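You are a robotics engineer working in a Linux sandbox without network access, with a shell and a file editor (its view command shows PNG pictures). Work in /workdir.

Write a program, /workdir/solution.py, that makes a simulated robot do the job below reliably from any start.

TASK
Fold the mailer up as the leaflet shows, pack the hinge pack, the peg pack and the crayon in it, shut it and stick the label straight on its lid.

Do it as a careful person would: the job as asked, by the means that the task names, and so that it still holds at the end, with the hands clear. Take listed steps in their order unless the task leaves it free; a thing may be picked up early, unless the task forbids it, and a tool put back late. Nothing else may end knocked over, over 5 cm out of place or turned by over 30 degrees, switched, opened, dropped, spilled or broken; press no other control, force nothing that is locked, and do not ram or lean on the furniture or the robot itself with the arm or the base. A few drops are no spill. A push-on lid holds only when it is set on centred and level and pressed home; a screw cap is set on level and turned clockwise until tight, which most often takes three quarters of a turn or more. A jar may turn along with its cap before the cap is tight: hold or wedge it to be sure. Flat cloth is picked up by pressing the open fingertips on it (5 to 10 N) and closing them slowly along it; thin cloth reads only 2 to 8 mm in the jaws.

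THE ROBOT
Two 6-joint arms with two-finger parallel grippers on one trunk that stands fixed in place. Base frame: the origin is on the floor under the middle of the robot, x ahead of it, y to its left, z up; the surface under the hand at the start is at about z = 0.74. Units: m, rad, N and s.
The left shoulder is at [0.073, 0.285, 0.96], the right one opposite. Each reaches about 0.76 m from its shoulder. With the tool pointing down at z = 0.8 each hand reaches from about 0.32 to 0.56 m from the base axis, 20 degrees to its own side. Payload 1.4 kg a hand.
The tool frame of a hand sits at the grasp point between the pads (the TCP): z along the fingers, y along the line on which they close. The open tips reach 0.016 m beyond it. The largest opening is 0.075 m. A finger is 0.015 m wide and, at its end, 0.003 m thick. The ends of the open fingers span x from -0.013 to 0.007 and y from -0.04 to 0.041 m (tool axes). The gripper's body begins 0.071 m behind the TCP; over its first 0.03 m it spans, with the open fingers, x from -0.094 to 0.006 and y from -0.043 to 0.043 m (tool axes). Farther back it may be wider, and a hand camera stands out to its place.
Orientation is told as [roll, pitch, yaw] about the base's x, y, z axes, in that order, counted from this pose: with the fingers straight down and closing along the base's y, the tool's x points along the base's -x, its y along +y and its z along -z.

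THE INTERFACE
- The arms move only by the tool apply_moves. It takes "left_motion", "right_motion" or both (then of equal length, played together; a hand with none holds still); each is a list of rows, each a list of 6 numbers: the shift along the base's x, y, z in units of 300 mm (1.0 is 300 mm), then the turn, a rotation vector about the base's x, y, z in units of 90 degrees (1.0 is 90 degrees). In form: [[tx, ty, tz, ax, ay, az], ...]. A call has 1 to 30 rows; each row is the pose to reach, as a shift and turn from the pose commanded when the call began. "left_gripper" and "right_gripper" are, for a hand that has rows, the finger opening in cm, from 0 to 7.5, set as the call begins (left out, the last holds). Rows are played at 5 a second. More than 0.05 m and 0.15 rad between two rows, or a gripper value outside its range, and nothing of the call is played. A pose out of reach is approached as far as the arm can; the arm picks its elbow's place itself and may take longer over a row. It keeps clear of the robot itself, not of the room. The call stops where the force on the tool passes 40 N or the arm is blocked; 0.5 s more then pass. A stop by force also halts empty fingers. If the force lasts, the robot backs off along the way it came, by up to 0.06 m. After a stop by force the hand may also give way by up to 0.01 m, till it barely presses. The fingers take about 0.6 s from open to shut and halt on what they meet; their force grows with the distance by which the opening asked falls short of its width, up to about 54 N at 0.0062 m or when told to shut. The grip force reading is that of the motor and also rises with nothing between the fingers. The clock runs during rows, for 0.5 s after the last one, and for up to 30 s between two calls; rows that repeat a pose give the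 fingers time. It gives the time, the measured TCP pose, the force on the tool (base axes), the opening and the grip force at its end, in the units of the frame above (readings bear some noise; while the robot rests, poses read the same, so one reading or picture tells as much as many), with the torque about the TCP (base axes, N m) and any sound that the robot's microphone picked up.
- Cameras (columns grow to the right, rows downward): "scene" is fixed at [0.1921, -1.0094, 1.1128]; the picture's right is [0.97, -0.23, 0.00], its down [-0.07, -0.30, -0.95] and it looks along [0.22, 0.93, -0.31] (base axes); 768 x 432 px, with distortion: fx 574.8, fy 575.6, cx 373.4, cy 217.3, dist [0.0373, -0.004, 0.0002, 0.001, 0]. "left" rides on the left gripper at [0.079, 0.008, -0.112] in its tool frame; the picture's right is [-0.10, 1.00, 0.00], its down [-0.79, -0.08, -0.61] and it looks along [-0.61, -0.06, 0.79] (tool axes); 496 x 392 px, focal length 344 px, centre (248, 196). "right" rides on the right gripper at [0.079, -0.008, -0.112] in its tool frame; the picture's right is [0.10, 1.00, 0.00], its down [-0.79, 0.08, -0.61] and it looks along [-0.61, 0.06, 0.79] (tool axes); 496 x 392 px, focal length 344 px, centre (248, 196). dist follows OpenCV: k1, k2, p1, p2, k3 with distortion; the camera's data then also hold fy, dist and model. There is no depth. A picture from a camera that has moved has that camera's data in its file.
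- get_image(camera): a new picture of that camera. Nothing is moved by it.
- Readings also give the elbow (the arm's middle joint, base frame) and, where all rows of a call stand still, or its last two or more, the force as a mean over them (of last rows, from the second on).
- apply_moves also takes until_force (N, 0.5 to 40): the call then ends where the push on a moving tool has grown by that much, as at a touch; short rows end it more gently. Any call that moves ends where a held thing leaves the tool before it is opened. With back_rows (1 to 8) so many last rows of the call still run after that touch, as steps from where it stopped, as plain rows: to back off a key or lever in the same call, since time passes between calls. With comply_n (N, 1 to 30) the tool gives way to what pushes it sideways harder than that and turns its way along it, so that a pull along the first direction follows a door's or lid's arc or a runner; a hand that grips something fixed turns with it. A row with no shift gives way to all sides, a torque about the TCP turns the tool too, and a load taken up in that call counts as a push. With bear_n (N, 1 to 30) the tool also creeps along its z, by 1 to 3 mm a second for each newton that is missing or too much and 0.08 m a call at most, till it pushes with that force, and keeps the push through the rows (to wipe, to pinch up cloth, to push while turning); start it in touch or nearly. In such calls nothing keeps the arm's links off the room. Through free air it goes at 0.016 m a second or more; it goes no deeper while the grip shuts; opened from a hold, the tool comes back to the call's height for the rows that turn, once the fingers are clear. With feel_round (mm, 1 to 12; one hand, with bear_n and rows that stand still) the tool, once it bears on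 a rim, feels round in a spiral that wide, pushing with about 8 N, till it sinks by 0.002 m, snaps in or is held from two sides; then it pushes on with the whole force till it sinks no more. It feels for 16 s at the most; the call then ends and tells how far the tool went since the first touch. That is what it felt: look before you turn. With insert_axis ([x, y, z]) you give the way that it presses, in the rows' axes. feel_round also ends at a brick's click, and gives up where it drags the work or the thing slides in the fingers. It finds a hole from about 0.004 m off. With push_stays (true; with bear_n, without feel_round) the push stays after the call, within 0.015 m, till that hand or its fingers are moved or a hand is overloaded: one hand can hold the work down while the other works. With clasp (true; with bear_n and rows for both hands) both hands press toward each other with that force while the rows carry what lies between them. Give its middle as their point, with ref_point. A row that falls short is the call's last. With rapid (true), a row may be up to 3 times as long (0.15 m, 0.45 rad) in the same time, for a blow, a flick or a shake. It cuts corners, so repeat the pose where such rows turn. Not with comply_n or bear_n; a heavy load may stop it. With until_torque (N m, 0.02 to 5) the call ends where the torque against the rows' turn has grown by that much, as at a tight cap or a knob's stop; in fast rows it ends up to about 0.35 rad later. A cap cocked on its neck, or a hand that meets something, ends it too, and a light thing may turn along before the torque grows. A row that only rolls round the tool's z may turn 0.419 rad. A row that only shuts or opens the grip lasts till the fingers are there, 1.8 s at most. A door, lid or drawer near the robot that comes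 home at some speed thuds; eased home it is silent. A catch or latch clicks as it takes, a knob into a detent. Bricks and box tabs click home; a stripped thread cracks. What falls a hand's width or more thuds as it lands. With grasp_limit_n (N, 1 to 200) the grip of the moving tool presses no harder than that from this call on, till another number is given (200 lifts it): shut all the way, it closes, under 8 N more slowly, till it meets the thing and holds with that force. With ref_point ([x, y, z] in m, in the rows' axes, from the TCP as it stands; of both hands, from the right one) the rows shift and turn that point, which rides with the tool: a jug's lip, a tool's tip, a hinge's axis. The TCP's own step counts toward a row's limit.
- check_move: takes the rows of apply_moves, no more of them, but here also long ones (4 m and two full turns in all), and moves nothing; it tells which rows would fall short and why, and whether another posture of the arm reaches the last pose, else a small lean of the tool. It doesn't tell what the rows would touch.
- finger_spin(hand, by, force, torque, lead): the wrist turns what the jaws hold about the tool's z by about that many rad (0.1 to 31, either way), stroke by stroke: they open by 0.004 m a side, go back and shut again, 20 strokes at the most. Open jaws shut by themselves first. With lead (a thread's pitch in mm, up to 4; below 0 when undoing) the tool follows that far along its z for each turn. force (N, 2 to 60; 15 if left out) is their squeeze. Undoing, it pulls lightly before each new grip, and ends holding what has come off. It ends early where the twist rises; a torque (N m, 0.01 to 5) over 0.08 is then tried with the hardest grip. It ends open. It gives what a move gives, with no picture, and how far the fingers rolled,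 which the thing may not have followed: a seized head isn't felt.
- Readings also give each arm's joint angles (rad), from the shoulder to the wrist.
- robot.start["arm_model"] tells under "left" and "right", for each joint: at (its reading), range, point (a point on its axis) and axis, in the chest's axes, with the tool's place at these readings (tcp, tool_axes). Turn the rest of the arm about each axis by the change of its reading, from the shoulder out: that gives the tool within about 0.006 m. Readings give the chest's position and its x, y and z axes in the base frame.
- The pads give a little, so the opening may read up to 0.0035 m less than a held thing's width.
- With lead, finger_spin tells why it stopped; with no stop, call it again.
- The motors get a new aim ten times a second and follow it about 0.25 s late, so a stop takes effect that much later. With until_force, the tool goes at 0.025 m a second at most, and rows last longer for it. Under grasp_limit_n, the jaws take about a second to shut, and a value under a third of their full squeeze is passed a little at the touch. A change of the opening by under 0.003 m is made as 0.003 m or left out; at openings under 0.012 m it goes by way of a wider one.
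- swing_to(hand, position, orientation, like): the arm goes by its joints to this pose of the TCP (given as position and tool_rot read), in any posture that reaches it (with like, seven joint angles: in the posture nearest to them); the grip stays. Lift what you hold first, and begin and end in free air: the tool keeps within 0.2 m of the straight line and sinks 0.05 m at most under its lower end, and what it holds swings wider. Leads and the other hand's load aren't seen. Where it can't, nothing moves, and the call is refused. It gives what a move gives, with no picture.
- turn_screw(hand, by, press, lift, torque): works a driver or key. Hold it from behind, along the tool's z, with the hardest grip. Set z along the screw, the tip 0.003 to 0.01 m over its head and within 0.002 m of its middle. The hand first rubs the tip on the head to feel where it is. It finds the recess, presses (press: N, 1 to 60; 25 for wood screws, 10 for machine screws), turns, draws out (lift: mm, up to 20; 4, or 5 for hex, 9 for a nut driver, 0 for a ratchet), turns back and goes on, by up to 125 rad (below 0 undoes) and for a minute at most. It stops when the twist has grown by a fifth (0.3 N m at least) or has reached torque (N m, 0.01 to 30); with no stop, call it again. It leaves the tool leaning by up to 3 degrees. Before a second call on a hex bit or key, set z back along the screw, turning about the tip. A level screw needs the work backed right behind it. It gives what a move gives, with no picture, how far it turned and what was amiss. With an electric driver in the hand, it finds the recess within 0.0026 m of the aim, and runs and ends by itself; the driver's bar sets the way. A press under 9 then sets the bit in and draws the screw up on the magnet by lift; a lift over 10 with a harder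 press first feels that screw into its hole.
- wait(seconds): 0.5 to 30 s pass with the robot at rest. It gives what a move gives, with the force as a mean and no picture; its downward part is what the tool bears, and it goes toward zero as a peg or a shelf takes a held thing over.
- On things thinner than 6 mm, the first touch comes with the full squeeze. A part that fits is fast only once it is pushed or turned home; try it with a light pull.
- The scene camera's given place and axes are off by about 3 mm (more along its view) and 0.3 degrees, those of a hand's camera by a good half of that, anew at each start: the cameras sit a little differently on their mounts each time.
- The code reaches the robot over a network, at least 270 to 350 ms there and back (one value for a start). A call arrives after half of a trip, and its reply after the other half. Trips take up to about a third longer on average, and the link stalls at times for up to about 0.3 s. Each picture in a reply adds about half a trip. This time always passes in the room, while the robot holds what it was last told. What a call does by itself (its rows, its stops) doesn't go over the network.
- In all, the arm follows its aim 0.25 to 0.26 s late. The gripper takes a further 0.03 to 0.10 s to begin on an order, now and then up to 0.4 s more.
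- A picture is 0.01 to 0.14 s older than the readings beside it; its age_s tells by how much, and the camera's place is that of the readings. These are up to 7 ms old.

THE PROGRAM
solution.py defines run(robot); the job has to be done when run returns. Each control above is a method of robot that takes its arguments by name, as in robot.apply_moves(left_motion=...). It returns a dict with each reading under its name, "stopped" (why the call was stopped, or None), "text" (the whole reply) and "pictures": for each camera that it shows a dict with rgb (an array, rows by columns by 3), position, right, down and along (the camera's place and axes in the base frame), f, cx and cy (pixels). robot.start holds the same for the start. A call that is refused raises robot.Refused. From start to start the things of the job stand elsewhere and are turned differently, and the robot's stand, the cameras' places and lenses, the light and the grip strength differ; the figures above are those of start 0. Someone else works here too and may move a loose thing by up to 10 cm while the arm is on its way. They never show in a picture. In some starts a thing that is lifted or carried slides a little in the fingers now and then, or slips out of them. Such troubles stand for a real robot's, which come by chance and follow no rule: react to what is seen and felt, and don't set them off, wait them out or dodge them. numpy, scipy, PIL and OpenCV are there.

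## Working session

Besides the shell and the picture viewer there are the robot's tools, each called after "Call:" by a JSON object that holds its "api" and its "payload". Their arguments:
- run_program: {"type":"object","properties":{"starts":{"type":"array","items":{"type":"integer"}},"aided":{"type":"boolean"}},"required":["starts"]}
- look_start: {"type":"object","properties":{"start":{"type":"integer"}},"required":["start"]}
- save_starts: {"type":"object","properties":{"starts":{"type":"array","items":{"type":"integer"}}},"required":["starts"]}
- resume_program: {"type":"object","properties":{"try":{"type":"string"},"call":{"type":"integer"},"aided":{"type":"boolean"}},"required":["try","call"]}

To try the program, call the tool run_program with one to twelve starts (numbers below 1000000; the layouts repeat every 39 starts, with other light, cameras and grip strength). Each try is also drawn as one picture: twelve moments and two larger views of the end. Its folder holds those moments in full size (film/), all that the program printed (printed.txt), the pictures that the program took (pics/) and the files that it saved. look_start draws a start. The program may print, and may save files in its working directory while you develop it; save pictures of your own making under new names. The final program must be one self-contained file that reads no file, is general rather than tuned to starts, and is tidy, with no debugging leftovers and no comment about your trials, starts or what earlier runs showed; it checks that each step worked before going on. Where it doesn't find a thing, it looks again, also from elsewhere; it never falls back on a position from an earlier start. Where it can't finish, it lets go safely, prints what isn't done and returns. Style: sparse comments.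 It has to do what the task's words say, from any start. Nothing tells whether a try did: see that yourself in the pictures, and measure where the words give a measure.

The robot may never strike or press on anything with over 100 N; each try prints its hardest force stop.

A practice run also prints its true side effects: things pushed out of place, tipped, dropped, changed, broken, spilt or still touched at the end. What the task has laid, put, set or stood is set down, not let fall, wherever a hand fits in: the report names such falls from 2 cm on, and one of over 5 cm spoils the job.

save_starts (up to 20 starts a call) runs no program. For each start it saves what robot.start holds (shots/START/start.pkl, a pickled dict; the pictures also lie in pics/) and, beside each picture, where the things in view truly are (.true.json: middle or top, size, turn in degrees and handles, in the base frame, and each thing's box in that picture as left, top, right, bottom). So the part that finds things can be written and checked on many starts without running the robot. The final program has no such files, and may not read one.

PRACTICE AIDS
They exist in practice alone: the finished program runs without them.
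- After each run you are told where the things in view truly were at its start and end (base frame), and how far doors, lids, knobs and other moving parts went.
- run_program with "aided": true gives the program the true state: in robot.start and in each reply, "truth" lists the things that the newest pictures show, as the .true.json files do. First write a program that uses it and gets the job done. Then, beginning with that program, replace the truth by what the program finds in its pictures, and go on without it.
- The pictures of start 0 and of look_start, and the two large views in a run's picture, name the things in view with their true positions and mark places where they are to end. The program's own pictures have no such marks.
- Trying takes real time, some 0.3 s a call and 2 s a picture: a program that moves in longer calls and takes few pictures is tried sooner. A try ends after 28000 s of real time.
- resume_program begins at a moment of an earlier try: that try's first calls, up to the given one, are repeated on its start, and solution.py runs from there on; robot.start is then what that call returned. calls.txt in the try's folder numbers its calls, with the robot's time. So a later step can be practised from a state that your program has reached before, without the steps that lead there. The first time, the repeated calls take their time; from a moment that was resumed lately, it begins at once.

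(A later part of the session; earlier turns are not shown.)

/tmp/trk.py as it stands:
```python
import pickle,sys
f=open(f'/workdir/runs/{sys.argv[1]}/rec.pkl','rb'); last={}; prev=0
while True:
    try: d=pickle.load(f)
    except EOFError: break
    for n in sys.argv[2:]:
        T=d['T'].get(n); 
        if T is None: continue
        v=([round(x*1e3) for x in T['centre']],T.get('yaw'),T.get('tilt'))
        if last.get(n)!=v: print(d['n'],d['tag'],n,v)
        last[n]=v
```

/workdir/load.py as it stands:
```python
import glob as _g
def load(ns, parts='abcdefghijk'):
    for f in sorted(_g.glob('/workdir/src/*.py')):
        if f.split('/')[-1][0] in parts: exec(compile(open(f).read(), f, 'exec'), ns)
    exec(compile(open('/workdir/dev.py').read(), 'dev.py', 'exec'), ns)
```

Call:
{"api": "run_program", "payload": {"starts": [70,74,109,54,113,93], "aided": true}}

```text
start 70: the program ran to its end; ended at 390 s after 182 calls; force stops 4, the hardest at 60 N; side effects: none; picture: runs/068_start70/film.png
truly, at the start (base frame, m): mailer middle [0.362, 0.093, 0.741], turned -90.0 degrees; hinge pack middle [0.317, 0.399, 0.75], turned 27.0 degrees; mailer inside top [0.366, 0.093, 0.743], turned -90.0 degrees; peg pack middle [0.412, 0.36, 0.749], turned 44.0 degrees; crayon middle [0.213, -0.189, 0.749], turned 113.0 degrees; label middle [0.297, -0.285, 0.815], turned -111.0 degrees; mailer left inner wall middle [0.364, 0.284, 0.741], turned to 0.0 degrees (shut 90.0, open 0.0); mailer left wall top middle [0.364, 0.253, 0.741], turned to 0.0 degrees (shut 90.0, open 0.0); mailer right front ear middle [0.28, -0.025, 0.741], turned to -0.0 degrees (shut 90.0, open 0.0); mailer left outer wall middle [0.363, 0.22, 0.741], turned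 to -0.0 degrees (shut 90.0, open 0.0); mailer left front ear middle [0.282, 0.212, 0.741], turned to -0.0 degrees (shut 90.0, open 0.0); mailer right outer wall middle [0.361, -0.035, 0.741], turned to -0.0 degrees (shut 90.0, open 0.0); mailer right wall top middle [0.361, -0.067, 0.741], turned to 0.0 degrees (shut 90.0, open 0.0); mailer right inner wall middle [0.361, -0.099, 0.741], turned to 0.0 degrees (shut 90.0, open 0.0); mailer left back ear middle [0.445, 0.211, 0.741], turned to 0.0 degrees (shut 90.0, open 0.0); mailer front wall middle [0.28, 0.093, 0.741], turned to 0.0 degrees (shut 90.0, open 0.0)
truly, at the end (base frame, m): mailer middle [0.362, 0.093, 0.741], turned -90.0 degrees; hinge pack middle [0.317, 0.399, 0.75], turned 27.0 degrees; mailer inside top [0.366, 0.093, 0.743], turned -90.0 degrees; peg pack middle [0.412, 0.36, 0.749], turned 44.0 degrees; crayon middle [0.207, -0.266, 0.749], turned 115.0 degrees; label middle [0.244, -0.258, 0.753], turned -114.0 degrees; mailer front wall middle [0.28, 0.093, 0.741], turned to 0.0 degrees (shut 90.0, open 0.0); mailer left front ear middle [0.282, 0.212, 0.741], turned to -0.0 degrees (shut 90.0, open 0.0); mailer right inner wall middle [0.361, -0.099, 0.741], turned to 0.0 degrees (shut 90.0, open 0.0); mailer left outer wall middle [0.363, 0.22, 0.741], turned to -0.0 degrees (shut 90.0, open 0.0); label feeder middle [0.332, -0.298, 0.777], turned -111.0 degrees; mailer right wall top middle [0.361, -0.067, 0.741], turned to 0.0 degrees (shut 90.0, open 0.0); mailer left wall top middle [0.364, 0.253, 0.741], turned to 0.0 degrees (shut 90.0, open 0.0); mailer right outer wall middle [0.361, -0.035, 0.741], turned to -0.0 degrees (shut 90.0, open 0.0); mailer right front ear middle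 [0.28, -0.025, 0.741], turned to -0.0 degrees (shut 90.0, open 0.0); mailer left inner wall middle [0.364, 0.284, 0.741], turned to 0.0 degrees (shut 90.0, open 0.0)
truly, parts that move: mailer left inner wall turns from 90 (shut) to 0 (open) degrees: 0 at the start, 0 to 0 on the way, 0 at the end; mailer left wall top turns from 90 (shut) to 0 (open) degrees: 0 at the start, 0 to 0 on the way, 0 at the end; mailer right front ear turns from 90 (shut) to 0 (open) degrees: -0 at the start, -0 to -0 on the way, -0 at the end; mailer left outer wall turns from 90 (shut) to 0 (open) degrees: -0 at the start, -0 to -0 on the way, -0 at the end; mailer left front ear turns from 90 (shut) to 0 (open) degrees: -0 at the start, -0 to -0 on the way, -0 at the end; mailer right outer wall turns from 90 (shut) to 0 (open) degrees: -0 at the start, -0 to -0 on the way, -0 at the end; mailer right wall top turns from 90 (shut) to 0 (open) degrees: 0 at the start, 0 to 0 on the way, 0 at the end; mailer right inner wall turns from 90 (shut) to 0 (open) degrees: 0 at the start, 0 to 0 on the way, 0 at the end
TROUBLE the crayon was not found

start 74: the program ran to its end; ended at 138 s after 57 calls; force stops 0; side effects: none; picture: runs/068_start74/film.png
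truly, at the start (base frame, m): mailer middle [0.42, 0.058, 0.741], turned -78.0 degrees; hinge pack middle [0.644, 0.244, 0.75], turned 109.0 degrees; mailer inside top [0.424, 0.059, 0.743], turned -78.0 degrees; peg pack middle [0.467, 0.325, 0.749], turned -14.0 degrees; crayon middle [0.402, -0.195, 0.749], turned 172.0 degrees; label middle [0.473, -0.316, 0.815], turned -95.0 degrees; mailer left front ear middle [0.316, 0.157, 0.741], turned to -0.0 degrees (shut 90.0, open 0.0); mailer left wall top middle [0.388, 0.214, 0.741], turned to 0.0 degrees (shut 90.0, open 0.0); mailer left outer wall middle [0.394, 0.183, 0.741], turned to -0.0 degrees (shut 90.0, open 0.0); mailer left inner wall middle [0.381, 0.245, 0.741], turned to 0.0 degrees (shut 90.0, open 0.0); mailer left back ear middle [0.476, 0.191, 0.741], turned to 0.0 degrees (shut 90.0, open 0.0); mailer front wall middle [0.339, 0.041, 0.741], turned to 0.0 degrees (shut 90.0, open 0.0); mailer back wall middle [0.502, 0.075, 0.741], turned to -0.0 degrees (shut 90.0, open 0.0); mailer left lid wing middle [0.56, 0.198, 0.741], turned to 0.0 degrees (shut 90.0, open 0.0); mailer lid middle [0.581, 0.091, 0.741], turned to -0.0 degrees (shut 90.0, open 0.0); mailer right front ear middle [0.365, -0.075, 0.741], turned to -0.0 degrees (shut 90.0, open 0.0)
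truly, at the end (base frame, m): mailer middle [0.42, 0.058, 0.741], turned -78.0 degrees; hinge pack middle [0.443, 0.435, 0.75], turned -164.0 degrees; mailer inside top [0.424, 0.059, 0.743], turned -78.0 degrees; peg pack middle [0.467, 0.325, 0.749], turned -14.0 degrees; crayon middle [0.402, -0.195, 0.749], turned 172.0 degrees; label middle [0.473, -0.316, 0.815], turned -95.0 degrees; mailer left inner wall middle [0.381, 0.245, 0.741], turned to 0.0 degrees (shut 90.0, open 0.0); mailer left wall top middle [0.388, 0.214, 0.741], turned to 0.0 degrees (shut 90.0, open 0.0); mailer left front ear middle [0.316, 0.157, 0.741], turned to -0.0 degrees (shut 90.0, open 0.0); mailer left outer wall middle [0.394, 0.183, 0.741], turned to -0.0 degrees (shut 90.0, open 0.0); label feeder middle [0.511, -0.319, 0.777], turned -95.0 degrees; mailer left back ear middle [0.476, 0.191, 0.741], turned to 0.0 degrees (shut 90.0, open 0.0); mailer right front ear middle [0.365, -0.075, 0.741], turned to -0.0 degrees (shut 90.0, open 0.0); mailer right inner wall middle [0.46, -0.13, 0.741], turned to 0.0 degrees (shut 90.0, open 0.0); mailer right wall top middle [0.453, -0.099, 0.741], turned to 0.0 degrees (shut 90.0, open 0.0); mailer front wall middle [0.339, 0.041, 0.741], turned to 0.0 degrees (shut 90.0, open 0.0)
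truly, parts that move: mailer left front ear turns from 90 (shut) to 0 (open) degrees: -0 at the start, -0 to -0 on the way, -0 at the end; mailer left wall top turns from 90 (shut) to 0 (open) degrees: 0 at the start, 0 to 0 on the way, 0 at the end; mailer left outer wall turns from 90 (shut) to 0 (open) degrees: -0 at the start, -0 to -0 on the way, -0 at the end; mailer left inner wall turns from 90 (shut) to 0 (open) degrees: 0 at the start, 0 to 0 on the way, 0 at the end; mailer left back ear turns from 90 (shut) to 0 (open) degrees: 0 at the start, 0 to 0 on the way, 0 at the end; mailer front wall turns from 90 (shut) to 0 (open) degrees: 0 at the start, 0 to 0 on the way, 0 at the end; mailer back wall turns from 90 (shut) to 0 (open) degrees: -0 at the start, -0 to -0 on the way, -0 at the end; mailer left lid wing turns from 90 (shut) to 0 (open) degrees: 0 at the start, 0 to 0 on the way, 0 at the end
hinge pack [458.5 425.1  15. ] 10.0

start 109: the program ran to its end; ended at 119 s after 45 calls; force stops 0; side effects: none; picture: runs/068_start109/film.png
truly, at the start (base frame, m): mailer middle [0.362, 0.093, 0.741], turned -90.0 degrees; hinge pack middle [0.317, 0.399, 0.75], turned 27.0 degrees; mailer inside top [0.366, 0.093, 0.743], turned -90.0 degrees; peg pack middle [0.412, 0.36, 0.749], turned 44.0 degrees; crayon middle [0.213, -0.189, 0.749], turned 113.0 degrees; label middle [0.297, -0.285, 0.815], turned -111.0 degrees; mailer right inner wall middle [0.361, -0.099, 0.741], turned to 0.0 degrees (shut 90.0, open 0.0); mailer right wall top middle [0.361, -0.067, 0.741], turned to 0.0 degrees (shut 90.0, open 0.0); mailer right outer wall middle [0.361, -0.035, 0.741], turned to -0.0 degrees (shut 90.0, open 0.0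); mailer right front ear middle [0.28, -0.025, 0.741], turned to -0.0 degrees (shut 90.0, open 0.0); mailer left outer wall middle [0.363, 0.22, 0.741], turned to -0.0 degrees (shut 90.0, open 0.0); mailer left front ear middle [0.282, 0.212, 0.741], turned to -0.0 degrees (shut 90.0, open 0.0); mailer left wall top middle [0.364, 0.253, 0.741], turned to 0.0 degrees (shut 90.0, open 0.0); mailer left inner wall middle [0.364, 0.284, 0.741], turned to 0.0 degrees (shut 90.0, open 0.0); mailer right back ear middle [0.443, -0.026, 0.741], turned to 0.0 degrees (shut 90.0, open 0.0); mailer left back ear middle [0.445, 0.211, 0.741], turned to 0.0 degrees (shut 90.0, open 0.0)
truly, at the end (base frame, m): mailer middle [0.362, 0.093, 0.741], turned -90.0 degrees; hinge pack middle [0.317, 0.399, 0.75], turned 27.0 degrees; mailer inside top [0.366, 0.093, 0.743], turned -90.0 degrees; peg pack middle [0.412, 0.36, 0.749], turned 44.0 degrees; crayon middle [0.47, -0.222, 0.749], turned -55.0 degrees; label middle [0.297, -0.285, 0.815], turned -111.0 degrees; label feeder middle [0.332, -0.298, 0.777], turned -111.0 degrees; mailer left inner wall middle [0.364, 0.284, 0.741], turned to 0.0 degrees (shut 90.0, open 0.0); mailer left front ear middle [0.282, 0.212, 0.741], turned to -0.0 degrees (shut 90.0, open 0.0); mailer left wall top middle [0.364, 0.253, 0.741], turned to 0.0 degrees (shut 90.0, open 0.0); mailer left outer wall middle [0.363, 0.22, 0.741], turned to -0.0 degrees (shut 90.0, open 0.0); mailer left back ear middle [0.445, 0.211, 0.741], turned to 0.0 degrees (shut 90.0, open 0.0); mailer front wall middle [0.28, 0.093, 0.741], turned to 0.0 degrees (shut 90.0, open 0.0); mailer right inner wall middle [0.361, -0.099, 0.741], turned to 0.0 degrees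 (shut 90.0, open 0.0); mailer right wall top middle [0.361, -0.067, 0.741], turned to 0.0 degrees (shut 90.0, open 0.0); mailer left lid wing middle [0.528, 0.2, 0.741], turned to 0.0 degrees (shut 90.0, open 0.0)
truly, parts that move: mailer right inner wall turns from 90 (shut) to 0 (open) degrees: 0 at the start, 0 to 0 on the way, 0 at the end; mailer right wall top turns from 90 (shut) to 0 (open) degrees: 0 at the start, 0 to 0 on the way, 0 at the end; mailer right outer wall turns from 90 (shut) to 0 (open) degrees: -0 at the start, -0 to -0 on the way, -0 at the end; mailer right front ear turns from 90 (shut) to 0 (open) degrees: -0 at the start, -0 to -0 on the way, -0 at the end; mailer left outer wall turns from 90 (shut) to 0 (open) degrees: -0 at the start, -0 to -0 on the way, -0 at the end; mailer left front ear turns from 90 (shut) to 0 (open) degrees: -0 at the start, -0 to -0 on the way, -0 at the end; mailer left wall top turns from 90 (shut) to 0 (open) degrees: 0 at the start, 0 to 0 on the way, 0 at the end; mailer left inner wall turns from 90 (shut) to 0 (open) degrees: 0 at the start, 0 to 0 on the way, 0 at the end
crayon [ 467.2 -228.5  125. ] 10.0

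start 54: the program ran to its end; ended at 95 s after 40 calls; force stops 0; side effects: none; picture: runs/068_start54/film.png
truly, at the start (base frame, m): mailer middle [0.321, -0.134, 0.741], turned -56.0 degrees; hinge pack middle [0.264, 0.242, 0.75], turned -115.0 degrees; mailer inside top [0.324, -0.132, 0.743], turned -56.0 degrees; peg pack middle [0.325, 0.14, 0.749], turned 20.0 degrees; crayon middle [0.21, -0.445, 0.749], turned -103.0 degrees; label middle [0.338, -0.409, 0.815], turned -111.0 degrees; label feeder middle [0.373, -0.423, 0.777], turned -111.0 degrees; mailer left back ear middle [0.323, 0.01, 0.741], turned to 0.0 degrees (shut 90.0, open 0.0); mailer left wall top middle [0.232, -0.001, 0.741], turned to 0.0 degrees (shut 90.0, open 0.0); mailer left inner wall middle [0.215, 0.025, 0.741], turned to 0.0 degrees (shut 90.0, open 0.0); mailer left outer wall middle [0.25, -0.028, 0.741], turned to -0.0 degrees (shut 90.0, open 0.0); mailer right front ear middle [0.319, -0.278, 0.741], turned to -0.0 degrees (shut 90.0, open 0.0); mailer left lid wing middle [0.398, 0.047, 0.741], turned to 0.0 degrees (shut 90.0, open 0.0); mailer left front ear middle [0.187, -0.081, 0.741], turned to -0.0 degrees (shut 90.0, open 0.0); mailer right wall top middle [0.409, -0.267, 0.741], turned to 0.0 degrees (shut 90.0, open 0.0); mailer right inner wall middle [0.427, -0.294, 0.741], turned to 0.0 degrees (shut 90.0, open 0.0)
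truly, at the end (base frame, m): mailer middle [0.321, -0.134, 0.741], turned -56.0 degrees; hinge pack middle [0.264, 0.242, 0.75], turned -115.0 degrees; mailer inside top [0.324, -0.132, 0.743], turned -56.0 degrees; peg pack middle [0.325, 0.14, 0.749], turned 20.0 degrees; crayon middle [0.267, -0.597, 0.749], turned -160.0 degrees; label middle [0.338, -0.409, 0.815], turned -111.0 degrees; mailer right front ear middle [0.319, -0.278, 0.741], turned to -0.0 degrees (shut 90.0, open 0.0); label feeder middle [0.373, -0.423, 0.777], turned -111.0 degrees; mailer front wall middle [0.252, -0.18, 0.741], turned to 0.0 degrees (shut 90.0, open 0.0); mailer right outer wall middle [0.391, -0.24, 0.741], turned to -0.0 degrees (shut 90.0, open 0.0); mailer right wall top middle [0.409, -0.267, 0.741], turned to 0.0 degrees (shut 90.0, open 0.0); mailer right inner wall middle [0.427, -0.294, 0.741], turned to 0.0 degrees (shut 90.0, open 0.0); mailer right back ear middle [0.454, -0.188, 0.741], turned to 0.0 degrees (shut 90.0, open 0.0); mailer left front ear middle [0.187, -0.081, 0.741], turned to -0.0 degrees (shut 90.0, open 0.0); mailer back wall middle [0.39, -0.088, 0.741], turned to -0.0 degrees (shut 90.0, open 0.0); mailer left lid wing middle [0.398, 0.047, 0.741], turned to 0.0 degrees (shut 90.0, open 0.0)
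truly, parts that move: mailer left back ear turns from 90 (shut) to 0 (open) degrees: 0 at the start, 0 to 0 on the way, 0 at the end; mailer left wall top turns from 90 (shut) to 0 (open) degrees: 0 at the start, 0 to 0 on the way, 0 at the end; mailer left inner wall turns from 90 (shut) to 0 (open) degrees: 0 at the start, 0 to 0 on the way, 0 at the end; mailer left outer wall turns from 90 (shut) to 0 (open) degrees: -0 at the start, -0 to -0 on the way, -0 at the end; mailer right front ear turns from 90 (shut) to 0 (open) degrees: -0 at the start, -0 to -0 on the way, -0 at the end; mailer left lid wing turns from 90 (shut) to 0 (open) degrees: 0 at the start, 0 to 0 on the way, 0 at the end; mailer left front ear turns from 90 (shut) to 0 (open) degrees: -0 at the start, -0 to -0 on the way, -0 at the end; mailer right wall top turns from 90 (shut) to 0 (open) degrees: 0 at the start, 0 to 0 on the way, 0 at the end
crayon [ 272.3 -571.6   41. ] 10.0

start 113: the program ran to its end; ended at 135 s after 57 calls; force stops 0; side effects: none; picture: runs/068_start113/film.png
truly, at the start (base frame, m): mailer middle [0.42, 0.058, 0.741], turned -78.0 degrees; hinge pack middle [0.644, 0.244, 0.75], turned 109.0 degrees; mailer inside top [0.424, 0.059, 0.743], turned -78.0 degrees; peg pack middle [0.467, 0.325, 0.749], turned -14.0 degrees; crayon middle [0.402, -0.195, 0.749], turned 172.0 degrees; label middle [0.473, -0.316, 0.815], turned -95.0 degrees; mailer left front ear middle [0.316, 0.157, 0.741], turned to -0.0 degrees (shut 90.0, open 0.0); mailer left wall top middle [0.388, 0.214, 0.741], turned to 0.0 degrees (shut 90.0, open 0.0); mailer left inner wall middle [0.381, 0.245, 0.741], turned to 0.0 degrees (shut 90.0, open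 0.0); mailer left outer wall middle [0.394, 0.183, 0.741], turned to -0.0 degrees (shut 90.0, open 0.0); mailer left back ear middle [0.476, 0.191, 0.741], turned to 0.0 degrees (shut 90.0, open 0.0); mailer front wall middle [0.339, 0.041, 0.741], turned to 0.0 degrees (shut 90.0, open 0.0); mailer back wall middle [0.502, 0.075, 0.741], turned to -0.0 degrees (shut 90.0, open 0.0); mailer left lid wing middle [0.56, 0.198, 0.741], turned to 0.0 degrees (shut 90.0, open 0.0); label feeder middle [0.511, -0.319, 0.777], turned -95.0 degrees; mailer lid middle [0.581, 0.091, 0.741], turned to -0.0 degrees (shut 90.0, open 0.0)
truly, at the end (base frame, m): mailer middle [0.42, 0.058, 0.741], turned -78.0 degrees; hinge pack middle [0.45, 0.437, 0.75], turned -163.0 degrees; mailer inside top [0.424, 0.059, 0.743], turned -78.0 degrees; peg pack middle [0.467, 0.325, 0.749], turned -14.0 degrees; crayon middle [0.402, -0.195, 0.749], turned 172.0 degrees; label middle [0.473, -0.316, 0.815], turned -95.0 degrees; mailer left inner wall middle [0.381, 0.245, 0.741], turned to 0.0 degrees (shut 90.0, open 0.0); mailer left wall top middle [0.388, 0.214, 0.741], turned to 0.0 degrees (shut 90.0, open 0.0); mailer left front ear middle [0.316, 0.157, 0.741], turned to -0.0 degrees (shut 90.0, open 0.0); mailer left outer wall middle [0.394, 0.183, 0.741], turned to -0.0 degrees (shut 90.0, open 0.0); label feeder middle [0.511, -0.319, 0.777], turned -95.0 degrees; mailer right front ear middle [0.365, -0.075, 0.741], turned to -0.0 degrees (shut 90.0, open 0.0); mailer left back ear middle [0.476, 0.191, 0.741], turned to 0.0 degrees (shut 90.0, open 0.0); mailer right inner wall middle [0.46, -0.13, 0.741], turned to 0.0 degrees (shut 90.0, open 0.0); mailer right wall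 top middle [0.453, -0.099, 0.741], turned to 0.0 degrees (shut 90.0, open 0.0); mailer front wall middle [0.339, 0.041, 0.741], turned to 0.0 degrees (shut 90.0, open 0.0)
truly, parts that move: mailer left front ear turns from 90 (shut) to 0 (open) degrees: -0 at the start, -0 to -0 on the way, -0 at the end; mailer left wall top turns from 90 (shut) to 0 (open) degrees: 0 at the start, 0 to 0 on the way, 0 at the end; mailer left inner wall turns from 90 (shut) to 0 (open) degrees: 0 at the start, 0 to 0 on the way, 0 at the end; mailer left outer wall turns from 90 (shut) to 0 (open) degrees: -0 at the start, -0 to -0 on the way, -0 at the end; mailer left back ear turns from 90 (shut) to 0 (open) degrees: 0 at the start, 0 to 0 on the way, 0 at the end; mailer front wall turns from 90 (shut) to 0 (open) degrees: 0 at the start, 0 to 0 on the way, 0 at the end; mailer back wall turns from 90 (shut) to 0 (open) degrees: -0 at the start, -0 to -0 on the way, -0 at the end; mailer left lid wing turns from 90 (shut) to 0 (open) degrees: 0 at the start, 0 to 0 on the way, 0 at the end
hinge pack [465.2 429.   16. ] 10.0

start 93: the program ran to its end; ended at 106 s after 42 calls; force stops 0; side effects: none; picture: runs/068_start93/film.png
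truly, at the start (base frame, m): mailer middle [0.321, -0.134, 0.741], turned -56.0 degrees; hinge pack middle [0.264, 0.242, 0.75], turned -115.0 degrees; mailer inside top [0.324, -0.132, 0.743], turned -56.0 degrees; peg pack middle [0.325, 0.14, 0.749], turned 20.0 degrees; crayon middle [0.21, -0.445, 0.749], turned -103.0 degrees; label middle [0.338, -0.409, 0.815], turned -111.0 degrees; mailer right front ear middle [0.319, -0.278, 0.741], turned to -0.0 degrees (shut 90.0, open 0.0); label feeder middle [0.373, -0.423, 0.777], turned -111.0 degrees; mailer right outer wall middle [0.391, -0.24, 0.741], turned to -0.0 degrees (shut 90.0, open 0.0); mailer right wall top middle [0.409, -0.267, 0.741], turned to 0.0 degrees (shut 90.0, open 0.0); mailer right inner wall middle [0.427, -0.294, 0.741], turned to 0.0 degrees (shut 90.0, open 0.0); mailer left wall top middle [0.232, -0.001, 0.741], turned to 0.0 degrees (shut 90.0, open 0.0); mailer left back ear middle [0.323, 0.01, 0.741], turned to 0.0 degrees (shut 90.0, open 0.0); mailer left outer wall middle [0.25, -0.028, 0.741], turned to -0.0 degrees (shut 90.0, open 0.0); mailer left inner wall middle [0.215, 0.025, 0.741], turned to 0.0 degrees (shut 90.0, open 0.0); mailer front wall middle [0.252, -0.18, 0.741], turned to 0.0 degrees (shut 90.0, open 0.0)
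truly, at the end (base frame, m): mailer middle [0.321, -0.134, 0.741], turned -56.0 degrees; hinge pack middle [0.264, 0.242, 0.75], turned -115.0 degrees; mailer inside top [0.324, -0.132, 0.743], turned -56.0 degrees; peg pack middle [0.325, 0.14, 0.749], turned 20.0 degrees; crayon middle [0.265, -0.597, 0.749], turned -161.0 degrees; label middle [0.338, -0.409, 0.815], turned -111.0 degrees; label feeder middle [0.373, -0.423, 0.777], turned -111.0 degrees; mailer right front ear middle [0.319, -0.278, 0.741], turned to -0.0 degrees (shut 90.0, open 0.0); mailer front wall middle [0.252, -0.18, 0.741], turned to 0.0 degrees (shut 90.0, open 0.0); mailer right outer wall middle [0.391, -0.24, 0.741], turned to -0.0 degrees (shut 90.0, open 0.0); mailer right wall top middle [0.409, -0.267, 0.741], turned to 0.0 degrees (shut 90.0, open 0.0); mailer right inner wall middle [0.427, -0.294, 0.741], turned to 0.0 degrees (shut 90.0, open 0.0); mailer right back ear middle [0.454, -0.188, 0.741], turned to 0.0 degrees (shut 90.0, open 0.0); mailer left front ear middle [0.187, -0.081, 0.741], turned to -0.0 degrees (shut 90.0, open 0.0); mailer back wall middle [0.39, -0.088, 0.741], turned to -0.0 degrees (shut 90.0, open 0.0); mailer left lid wing middle [0.398, 0.047, 0.741], turned to 0.0 degrees (shut 90.0, open 0.0)
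truly, parts that move: mailer right front ear turns from 90 (shut) to 0 (open) degrees: -0 at the start, -0 to -0 on the way, -0 at the end; mailer right outer wall turns from 90 (shut) to 0 (open) degrees: -0 at the start, -0 to -0 on the way, -0 at the end; mailer right wall top turns from 90 (shut) to 0 (open) degrees: 0 at the start, 0 to 0 on the way, 0 at the end; mailer right inner wall turns from 90 (shut) to 0 (open) degrees: 0 at the start, 0 to 0 on the way, 0 at the end; mailer left wall top turns from 90 (shut) to 0 (open) degrees: 0 at the start, 0 to 0 on the way, 0 at the end; mailer left back ear turns from 90 (shut) to 0 (open) degrees: 0 at the start, 0 to 0 on the way, 0 at the end; mailer left outer wall turns from 90 (shut) to 0 (open) degrees: -0 at the start, -0 to -0 on the way, -0 at the end; mailer left inner wall turns from 90 (shut) to 0 (open) degrees: 0 at the start, 0 to 0 on the way, 0 at the end
crayon [ 268.7 -585.6   17. ] 10.0
```

```bash
cd /workdir && cat exp.py && ALL=1 ./lg 068_start70 1 170 | sed -n '/== survey/,$p' | grep -v ' img ' | cut -c1-150 | head -70; python /tmp/trk.py 068_start70 crayon label | head -30
```

```text
CHEAT=False
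STOP=None
class Exp(Watch,Labelling): pass
def script(j):
    j.survey(); save(j,'survey')
    for n in SIZES:
        if j.grasp(n,[PACKING_LEAN],False,[])[0]<3 and j.grasp(n,(0,15,-15,29,42),False,[])[0]<5:
            j.put_aside(n,j.covered([j.spot],OUTLINES)); j.search(n); print(n,j.blocks[n][0],j.grasp(n,[PACKING_LEAN],False,[])[0])
== survey at call 26, real 164s
   grasp crayon -2 1 [ 221.2 -214.   253. ] -36
   choice [-36  90] 2
27 aside t68 L(-238,-75,170) d(-1,0,-0) F(-0,2,-0) g0  M362,93,-90 
28 over t73 R(292,-134,91) d(-1,-0,1) F(-0,1,0) g75  M362,93,-90 
   SIGHT crayon [-5.8  3.2 -1. ] [80. 19. 19.]
30 near t75 R(302,-141,44) d(-1,1,2) F(-1,-1,1) g63  M362,93,-90 
31 down t77 R(304,-143,6) d(-0,-1,2) F(-0,0,3) g63  M362,93,-90 
32 grip t82 R(305,-142,6) d(0,-1,2) F(0,0,1) g0  M362,93,-90 
33 open t84 R(307,-141,89) d(2,0,-1) F(-1,-1,-1) g63  M362,93,-90 
   grasp crayon -5 1 [ 217.  -210.5  252. ] -36
   choice [-36  90] -1
34 over t97 R(289,-135,91) d(-0,2,1) F(-0,0,1) g75  M362,93,-90 
36 glance t101 L(-227,-95,228) d(1,0,-2) F(-0,-0,0) g0 R(413,-89,229) d(0,-1,-1) F(-0,0,0) g0  M362,93,-90 
40 glance t106 L(-107,-84,239) d(0,0,-1) F(-0,0,0) g0 R(292,-79,241) d(-0,0,1) F(0,-0,-0) g0  M362,93,-90 
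44 glance t110 L(-108,-85,250) d(-0,-1,0) F(-0,1,0) g0 R(292,-80,250) d(-0,-1,0) F(0,0,0) g0  M362,93,-90 
48 glance t116 L(-147,-95,201) d(0,-0,1) F(-1,-0,0) g0 R(333,-89,201) d(0,-1,1) F(-0,-0,0) g0  M362,93,-90 
52 glance t121 L(-207,-123,191) d(-0,2,1) F(0,-0,0) g0 R(394,-116,191) d(1,2,1) F(-1,0,1) g0  M362,93,-90 
56 glance t126 L(-247,-96,260) d(1,-1,-0) F(0,0,-0) g0 R(432,-88,260) d(-1,-1,-0) F(-0,-0,-0) g0  M362,93,-90 
   grasp crayon -8 1 [ 203.1 -262.8  116. ] -15
   choice [  0 125] -9
60 over t143 R(333,-168,126) d(1,-1,1) F(1,1,-0) g75  M362,93,-90 
   SIGHT crayon [-0.2  1.6  2. ] [80. 19. 19.]
62 near t146 R(333,-167,123) d(-21,-13,81) F(0,0,1) g45  right OUT OF REACH: row 1 (row M362,93,-90 
64 down t148 R(343,-161,72) d(-11,-7,68) F(-0,-0,0) g45  right OUT OF REACH: row 5 (row M362,93,-90 
66 open t151 R(342,-162,89) d(-0,-2,-1) F(1,-0,-1) g45  M362,93,-90 
   grasp crayon -7 1 [ 218.7 -288.2   95. ] -26
   choice [-26  90] -4
67 over t164 R(392,-138,91) d(1,0,1) F(1,-0,0) g75  M362,93,-90 
   SIGHT crayon [-2.3 -4.  -1. ] [80. 19. 19.]
69 near t166 R(391,-139,83) d(4,2,41) F(-1,-0,1) g53  right OUT OF REACH: row 1 (row M362,93,-90 
71 down t169 R(362,-134,87) d(-25,7,83) F(0,-0,1) g53 STOP6r force on the tool passed its limit at 60  M362,93,-90 
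74 open t173 R(367,-134,89) d(-1,-1,-1) F(0,1,-1) g53  M362,93,-90 
   grasp crayon -8 1 [ 215.3 -294.4  114. ] -36
   choice [-36  90] 0
75 over t186 R(402,-135,91) d(0,1,1) F(-1,-0,-0) g75  M362,93,-90 
   SIGHT crayon [-2.9 -4.   0. ] [80. 19. 19.]
77 near t188 R(383,-140,74) d(-5,3,32) F(12,1,19) g45  M362,93,-90 
78 down t190 R(378,-143,87) d(-14,2,83) F(2,1,-0) g45 STOP4r force on the tool passed its limit at 49  M362,93,-90 
81 open t194 R(382,-140,89) d(-1,-1,-1) F(-1,0,-2) g45  M362,93,-90 
   grasp crayon -9 1 [ 202.  -266.1  115. ] -26
   choice [  0 125] -9
82 over t206 R(335,-168,125) d(-0,-0,0) F(0,1,-0) g75  M362,93,-90 
   SIGHT crayon [-0.7  1.7  3. ] [80. 19. 19.]
84 near t208 R(336,-168,122) d(-17,-14,80) F(-0,-0,0) g45  right OUT OF REACH: row 1 (row M362,93,-90 
86 down t211 R(345,-162,68) d(-9,-8,64) F(-1,-1,0) g45  right OUT OF REACH: row 5 (row M362,93,-90 
88 open t213 R(345,-163,89) d(-0,-1,-1) F(-1,0,-0) g45  M362,93,-90 
   grasp crayon -9 1 [ 218.6 -288.    96. ] -36
   choice [-36  90] -3
89 over t223 R(398,-137,91) d(1,1,1) F(0,-1,0) g75  M362,93,-90 
   SIGHT crayon [-2.7 -5.2 -1. ] [80. 19. 19.]
91 near t226 R(396,-139,84) d(8,3,42) F(0,-0,-1) g53  right OUT OF REACH: row 1 (row M362,93,-90 
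93 down t228 R(391,-138,83) d(3,3,79) F(1,0,-0) g53 STOP5r force on the tool passed its limit at 47  M362,93,-90 
96 open t232 R(392,-136,89) d(-1,-1,-1) F(-1,0,-0) g53  M362,93,-90 
97 glance t237 L(-228,-96,231) d(-0,-1,1) F(-0,1,-0) g0 R(412,-88,228) d(-0,-0,-2) F(-0,-1,0) g0  M362,93,-90 
101 glance t242 L(-108,-85,239) d(-0,-1,-1) F(0,-1,-0) g0 R(292,-80,240) d(-0,-1,-0) F(1,-0,0) g0  M362,93,-90 
105 glance t246 L(-106,-85,250) d(1,-1,0) F(0,0,0) g0 R(292,-79,251) d(-0,-0,1) F(-0,1,0) g0  M362,93,-90 
109 glance t252 L(-147,-94,200) d(-0,0,0) F(1,0,-1) g0 R(333,-88,200) d(0,0,0) F(-1,0,0) g0  M362,93,-90 
113 glance t257 L(-207,-123,191) d(0,2,1) F(-0,1,-0) g0 R(394,-116,191) d(1,2,1) F(0,1,0) g0  M362,93,-90 
117 glance t261 L(-247,-96,259) d(0,-0,-1) F(-0,-0,-0) g0 R(433,-87,259) d(0,0,-1) F(1,-1,-1) g0  M362,93,-90 
   grasp crayon -8 1 [ 203.2 -262.6  115. ] -15
   choice [  0 125] -9
121 over t274 R(334,-167,126) d(2,-1,1) F(-0,-0,-0) g75  M362,93,-90 
   SIGHT crayon [-0.5  2.2  1. ] [80. 19. 19.]
123 near t276 R(334,-166,123) d(-20,-13,81) F(-1,1,1) g45  right OUT OF REACH: row 1 (row M362,93,-90 
125 down t279 R(343,-160,69) d(-10,-6,65) F(0,0,-0) g45  right OUT OF REACH: row 5 (row M362,93,-90 
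127 open t282 R(342,-161,89) d(-1,-2,-1) F(0,1,-1) g45  M362,93,-90 
   grasp crayon -8 1 [ 218.  -287.9   94. ] -26
   choice [-26 125] -4
128 over t290 R(370,-142,125) d(0,-1,-0) F(-1,0,0) g75  M362,93,-90 
2 glance crayon ([213, -189, 749], 113.0, 0)
2 glance label ([297, -285, 815], -111.0, 0)
30 near crayon ([207, -266, 749], 115.0, 0)
133  label ([297, -285, 814], -111.0, 1)
135 open label ([297, -285, 815], -111.0, 0)
146 down label ([245, -256, 759], -113.0, 141)
147 open label ([244, -258, 753], -114.0, 164)
```

```bash
cd /workdir && for r in 109 54; do ALL=1 ./lg 068_start$r 1 170 | sed -n '/== survey/,$p' | grep -v ' img ' | cut -c1-130 | head -24; done; cat src/ca_things.py
```

```text
== survey at call 26, real 142s
   grasp crayon -3 1 [ 219.8 -214.1  253. ] -36
   choice [-36  90] 1
27 aside t69 L(-239,-77,170) d(-1,-1,0) F(-0,0,1) g0  M362,93,-90 
28 over t73 R(291,-134,92) d(-1,-1,2) F(0,-0,0) g75  M362,93,-90 
   SIGHT crayon [-6.5  3.9  0. ] [80. 19. 19.]
30 near t76 R(301,-141,45) d(-3,-1,3) F(-0,-1,0) g63  M362,93,-90 
31 down t77 R(308,-144,18) d(2,-4,14) F(-1,1,6) g63  M362,93,-90 
32 open t79 R(306,-141,89) d(0,-1,-1) F(-0,-0,-2) g63  M362,93,-90 
   grasp crayon -7 1 [ 216.7 -210.5  253. ] -26
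   choice [-26  90] -2
33 over t92 R(294,-137,92) d(-1,1,2) F(-0,0,-0) g75  M362,93,-90 
   SIGHT crayon [-6.1  2.9  0. ] [80. 19. 19.]
35 near t94 R(306,-139,44) d(-0,-0,2) F(0,0,1) g63  M362,93,-90 
36 down t96 R(311,-145,11) d(4,-6,7) F(1,-1,3) g63  M362,93,-90 
37 grip t100 R(309,-140,5) d(2,-1,1) F(1,-1,0) g19  M362,93,-90 
38 lift t102 R(309,-138,28) d(2,0,-2) F(-1,0,-1) g19  M362,93,-90 
39 carry t108 R(290,88,102) d(1,0,2) F(1,-1,-0) g19  M362,93,-90 
40 lower t110 R(289,91,9) d(0,3,7) F(1,-2,0) g19  M362,93,-90 
41 release t113 R(290,86,96) d(1,-2,-4) F(-0,-1,-1) g39  the right forearm leant on som M362,93,-90 
42 glance t117 L(-227,-96,228) d(0,0,-2) F(-1,-0,0) g0 R(410,-84,230) d(-3,1,0) F(-0,0,-1) g0  M362,93,-90 
== survey at call 26, real 153s
   grasp crayon 5 1 [ 224.6 -418.4  254. ] -36
   choice [-36  90] 4
27 aside t67 L(-394,233,170) d(-0,0,0) F(0,-0,-0) g0  M321,-134,-56 
28 over t71 R(174,-232,91) d(-2,2,1) F(-0,-0,-0) g75  M321,-134,-56 
   SIGHT crayon [ 5.1 -3.5  1. ] [80. 19. 19.]
30 near t73 R(182,-245,42) d(-1,2,0) F(-0,1,-0) g45  M321,-134,-56 
31 down t74 R(183,-247,6) d(-1,0,2) F(-2,2,5) g45  M321,-134,-56 
32 grip t77 R(184,-247,6) d(-0,1,2) F(1,-1,3) g18  M321,-134,-56 
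33 lift t78 R(184,-247,29) d(0,1,-1) F(1,0,-1) g18  M321,-134,-56 
34 carry t85 R(367,-277,101) d(2,1,1) F(-1,0,0) g18  M321,-134,-56 
35 lower t88 R(365,-279,9) d(1,-0,7) F(-1,1,3) g18  M321,-134,-56 
36 release t90 R(363,-279,96) d(-0,-0,-4) F(-1,1,-2) g39  M321,-134,-56 
37 glance t93 L(-396,211,228) d(1,-0,-2) F(1,-0,-0) g0 R(132,-151,229) d(2,1,-1) F(0,0,0) g0  M321,-134,-56 
   SIGHT crayon [ 4.7 17.9 21. ] [80. 19. 19.]


SIZES = {'hinge pack': vec(75, 45, 20), 'peg pack': vec(55, 35, 18), 'crayon': vec(80, 19, 19)}
SLEEVE = vec(51, 18, 19)
LABEL, FEEDER = vec(90, 60, 0), vec(120, 120, 75)
CORNERS = np.array([(x, y, z) for x in (-.5, .5) for y in (-.5, .5) for z in (0, 1)])


def along(outline, spacing):
    """Evenly spread points on a closed outline, and the step to each one's successor."""
    points, steps = [], []
    for a, b in zip(np.array(outline, float), np.roll(outline, -1, 0)):
        n = max(1, round(np.linalg.norm(b - a) / spacing))
        points += [a + (b - a) * (k + .5) / n for k in range(n)]
        steps += [(b - a) / n] * n
    return np.array(points), np.array(steps)


def blobs(mask, least=60):
    labels, count = ndimage.label(mask)
    for k in np.nonzero(np.bincount(labels.ravel())[1:] >= least)[0]:
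        yield np.argwhere(labels == k + 1)[:, ::-1].astype(float)


def fit_block(view, blob, size, floor, ends=True):
    """The (x, y, yaw) at which a block's silhouette fits the blob best, and by how many mm it misses."""
    ways = np.column_stack([cos(np.arange(0, 360, 15)), sin(np.arange(0, 360, 15))])
    reach, yaws = (blob @ ways.T).max(0) + .5, np.arange(0, 180, 1.)
    blocks = np.array([CORNERS * size @ turn(EZ, yaw).T for yaw in yaws])
    middle, height = blob.mean(0), TABLE + floor + size[2] / 2
    if not ends:
        x, y, _ = view.place - view.at_height(middle, height)
        blocks[np.outer(y * cos(yaws) - x * sin(yaws), CORNERS[:, 1]) < size[1] / 4, 2] = size[2]
    for _ in range(3):
        centre = view.at_height(middle, height)
        miss = reach - (view.pixels(centre + blocks - EZ * size[2] / 2) @ ways.T).max(1)
        shift = 2 * miss @ ways / len(ways)
        miss = miss - shift @ ways.T
        miss = np.sqrt(((miss - np.clip(miss.mean(1, keepdims=True), -1.2, 1.2)) ** 2).mean(1))
        middle = middle + shift[miss.argmin()]
    scale = (centre - view.place) @ view.axes[:, 2] / view.f[0]
    return np.r_[view.at_height(middle, height)[:2], yaws[miss.argmin()]], miss.min() * scale


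def find_item(view, card, name, floor=0.):
    """Sightings of an item, as (miss, spot, size as it lies)."""
    light, red, yellow = view.colours(card, .8)
    masks = {'hinge pack': [(yellow < limit) & (red < -.15) for limit in (-.45, -.6)],
             'peg pack': [(red < -.42) & (yellow > -.3), (red < -.27) & (yellow > -.4)],
             'crayon': [(red > .17) & (yellow > limit) for limit in (-.05, .25)]}[name]
    found = []
    for mask, gap in zip(masks, (3, 5)):
        for blob in blobs(cv2.morphologyEx(mask.astype(np.uint8), cv2.MORPH_CLOSE, np.ones((gap, gap)))):
            if blob.min() < 2 or (blob.max(0) > np.array(light.shape[::-1]) - 3).any():
                continue
            if name == 'crayon' and np.percentile(red[tuple(blob.astype(int).T[::-1])], 80) < .27:
                continue
            for doubt, order in enumerate(([0, 1, 2], [0, 2, 1], [1, 2, 0])[:1 if name == 'crayon' else 3]):
                spot, miss = fit_block(view, blob, (SLEEVE if name == 'crayon' else SIZES[name])[order], floor, name != 'crayon')
                found.append((miss + .5 * doubt, spot, SIZES[name][order]))
    return found


def label_blobs(view, card):
    """The pixels of each white patch with a blue band, and those of the band."""
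    light, red, yellow = view.colours(card, .7)
    blue = (yellow < -.62) & (red < -.3) & (light > -.9)
    for least in (-.25, .05):
        white = (yellow < -.17) & (light > least)
        mask = cv2.morphologyEx((white | blue).astype(np.uint8), cv2.MORPH_CLOSE, np.ones((3, 3)))
        mask = ndimage.binary_fill_holes(np.pad(mask, ((1, 0), (0, 0)), constant_values=1))[1:]
        for blob in blobs(cv2.morphologyEx(mask.astype(np.uint8), cv2.MORPH_OPEN, np.ones((7, 7))), 500):
            band = blob[blue[tuple(blob.astype(int).T[::-1])]]
            if .04 < len(band) / len(blob) < .4:
                yield blob, band


def find_label(view, card, height):
    """Sightings of the label lying level, as (miss, spot); the yaw points to the blue band."""
    found = []
    for blob, band in label_blobs(view, card):
        spot, miss = fit_block(view, blob, LABEL, height)
        way = view.at_height(band.mean(0), TABLE + height)[:2] - spot[:2]
        spot[2] += 180 * (way @ (cos(spot[2]), sin(spot[2])) < 0)
        found.append((miss, spot))
    return found


def fit_label(view, card, pose, hidden, sway):
    """The label's (middle, axes) near a guess, its x toward the blue band; None if the view does not show it."""
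    points = along(rectangle(-LABEL[0] / 2, LABEL[0] / 2, -LABEL[1] / 2, LABEL[1] / 2), 3)[0]
    points, spread = np.c_[points, np.zeros(len(points))], np.r_[[sway] * 3, np.radians(vec(.35, .4, .65) * sway)]
    fits = [(.8, None)]
    for (blob, _), filled in product(label_blobs(view, card), (False, True)):
        inside = np.zeros(view.light.shape, np.uint8)
        inside[tuple(blob.astype(int).T[::-1])] = 1
        if filled:
            cv2.fillConvexPoly(inside, cv2.convexHull(blob.astype(np.int32)), 1)
        beyond = blur(ndimage.distance_transform_edt(1 - inside) - ndimage.distance_transform_edt(inside) + inside - .5, .8)
        known = np.pad(1. - hidden[3:-3, 3:-3], 3)

        def seen(x):
            p, R = shifted(pose, x * spread)
            pixels = view.pixels(points @ R.T + p).T[::-1]
            return [ndimage.map_coordinates(layer, pixels, order=1, mode='nearest') for layer in (beyond / 2, known)]

        x = np.zeros(6)
        for scale in (sway, sway / 2, 1.5, .5):
            used = seen(x)[1] > .99
            x = least_squares(lambda x: np.r_[seen(x)[0] * used, x], x, loss='cauchy', f_scale=scale).x
        gaps, used = seen(x)
        if used.mean() > .55:
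            fits.append((np.percentile(abs(gaps[used > .5]), 70) + x @ x / 40, shifted(pose, x * spread)))
    return min(fits, key=lambda fit: fit[0])[1]
```

```bash
cd /workdir && ls && ls src && wc -l src/*.py && cat build.py && cat v/exp_full.py && cat v/loader.py
```

```text
__pycache__
build.py
crop.py
dev.py
devlib.py
dr
dry.py
exp.py
fitk.py
kin.py
lag.py
lg
load.py
mont.py
pics
pp.py
rect.py
res.txt
runs
search.py
shots
show.py
sm
solution.py
src
start0
v
vis.py
a_base.py
b_model.py
c_look.py
ca_things.py
cb_track.py
d_job.py
da_survey.py
db_carry.py
e_drag.py
f_fold.py
g_pack.py
h_shut.py
i_label.py
l_main.py
   235 src/a_base.py
    55 src/b_model.py
   241 src/c_look.py
   114 src/ca_things.py
    76 src/cb_track.py
   121 src/d_job.py
   111 src/da_survey.py
   152 src/db_carry.py
   143 src/e_drag.py
   418 src/f_fold.py
    48 src/g_pack.py
   130 src/h_shut.py
   199 src/i_label.py
    25 src/l_main.py
  2068 total
import glob,re
s=''.join(open(f).read() for f in sorted(glob.glob('/workdir/src/*.py')))
s='\n'.join(l for l in s.split('\n') if 'robot.log(' not in l and '# dev' not in l)
s=s.replace(" or hasattr(self, 'dry')","").replace("self.rig.robot.tag = tag","self.last_move = tag")
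open('/workdir/v/final.py','w').write(s)
compile(s,'final','exec'); print(len(s.split('\n')),'lines')
CHEAT=False
STOP=None
class Exp(Watch,Labelling): pass
def script(j):
    def A():
        j.bring(True,j.look_at_blank); j.look_at_blank(CLOSE_LOOKS,False)
    def B():
        j.back_ears()
        if j.spot[0]<376: j.raise_back(False)
        j.bring(False,lambda:j.look(sway=25))
    def front(): j.front_wall(); j.front_ears()
    def packed():
        for n in PACKING: j.pack(n)
        j.report()
    stages=dict(survey=j.survey,A=A,B=B,front=front,raised=lambda:j.raise_back(True),box=j.side_walls,packed=packed,shut=j.shut,done=j.label)
    names=list(stages); at=j.rig.robot.stage
    for n in names[names.index(at)+1 if at else 0:]:
        stages[n](); save(j,n)
        if n==STOP: break
    j.report()
import sys; sys.path.insert(0,'/workdir')
from load import load; load(globals())
exec(open('/workdir/exp.py').read())
def run(robot):
    import shutil,traceback; shutil.copytree('/workdir/src','src'); shutil.copy('/workdir/exp.py','exp.py')
    j=begin(robot,Exp,*which(robot))
    try: script(j)
    except Trouble as e: j.rig.robot.log('TROUBLE',e); print('TROUBLE',e)
    except Exception: j.rig.robot.log(traceback.format_exc()); print(traceback.format_exc()[-400:])
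```

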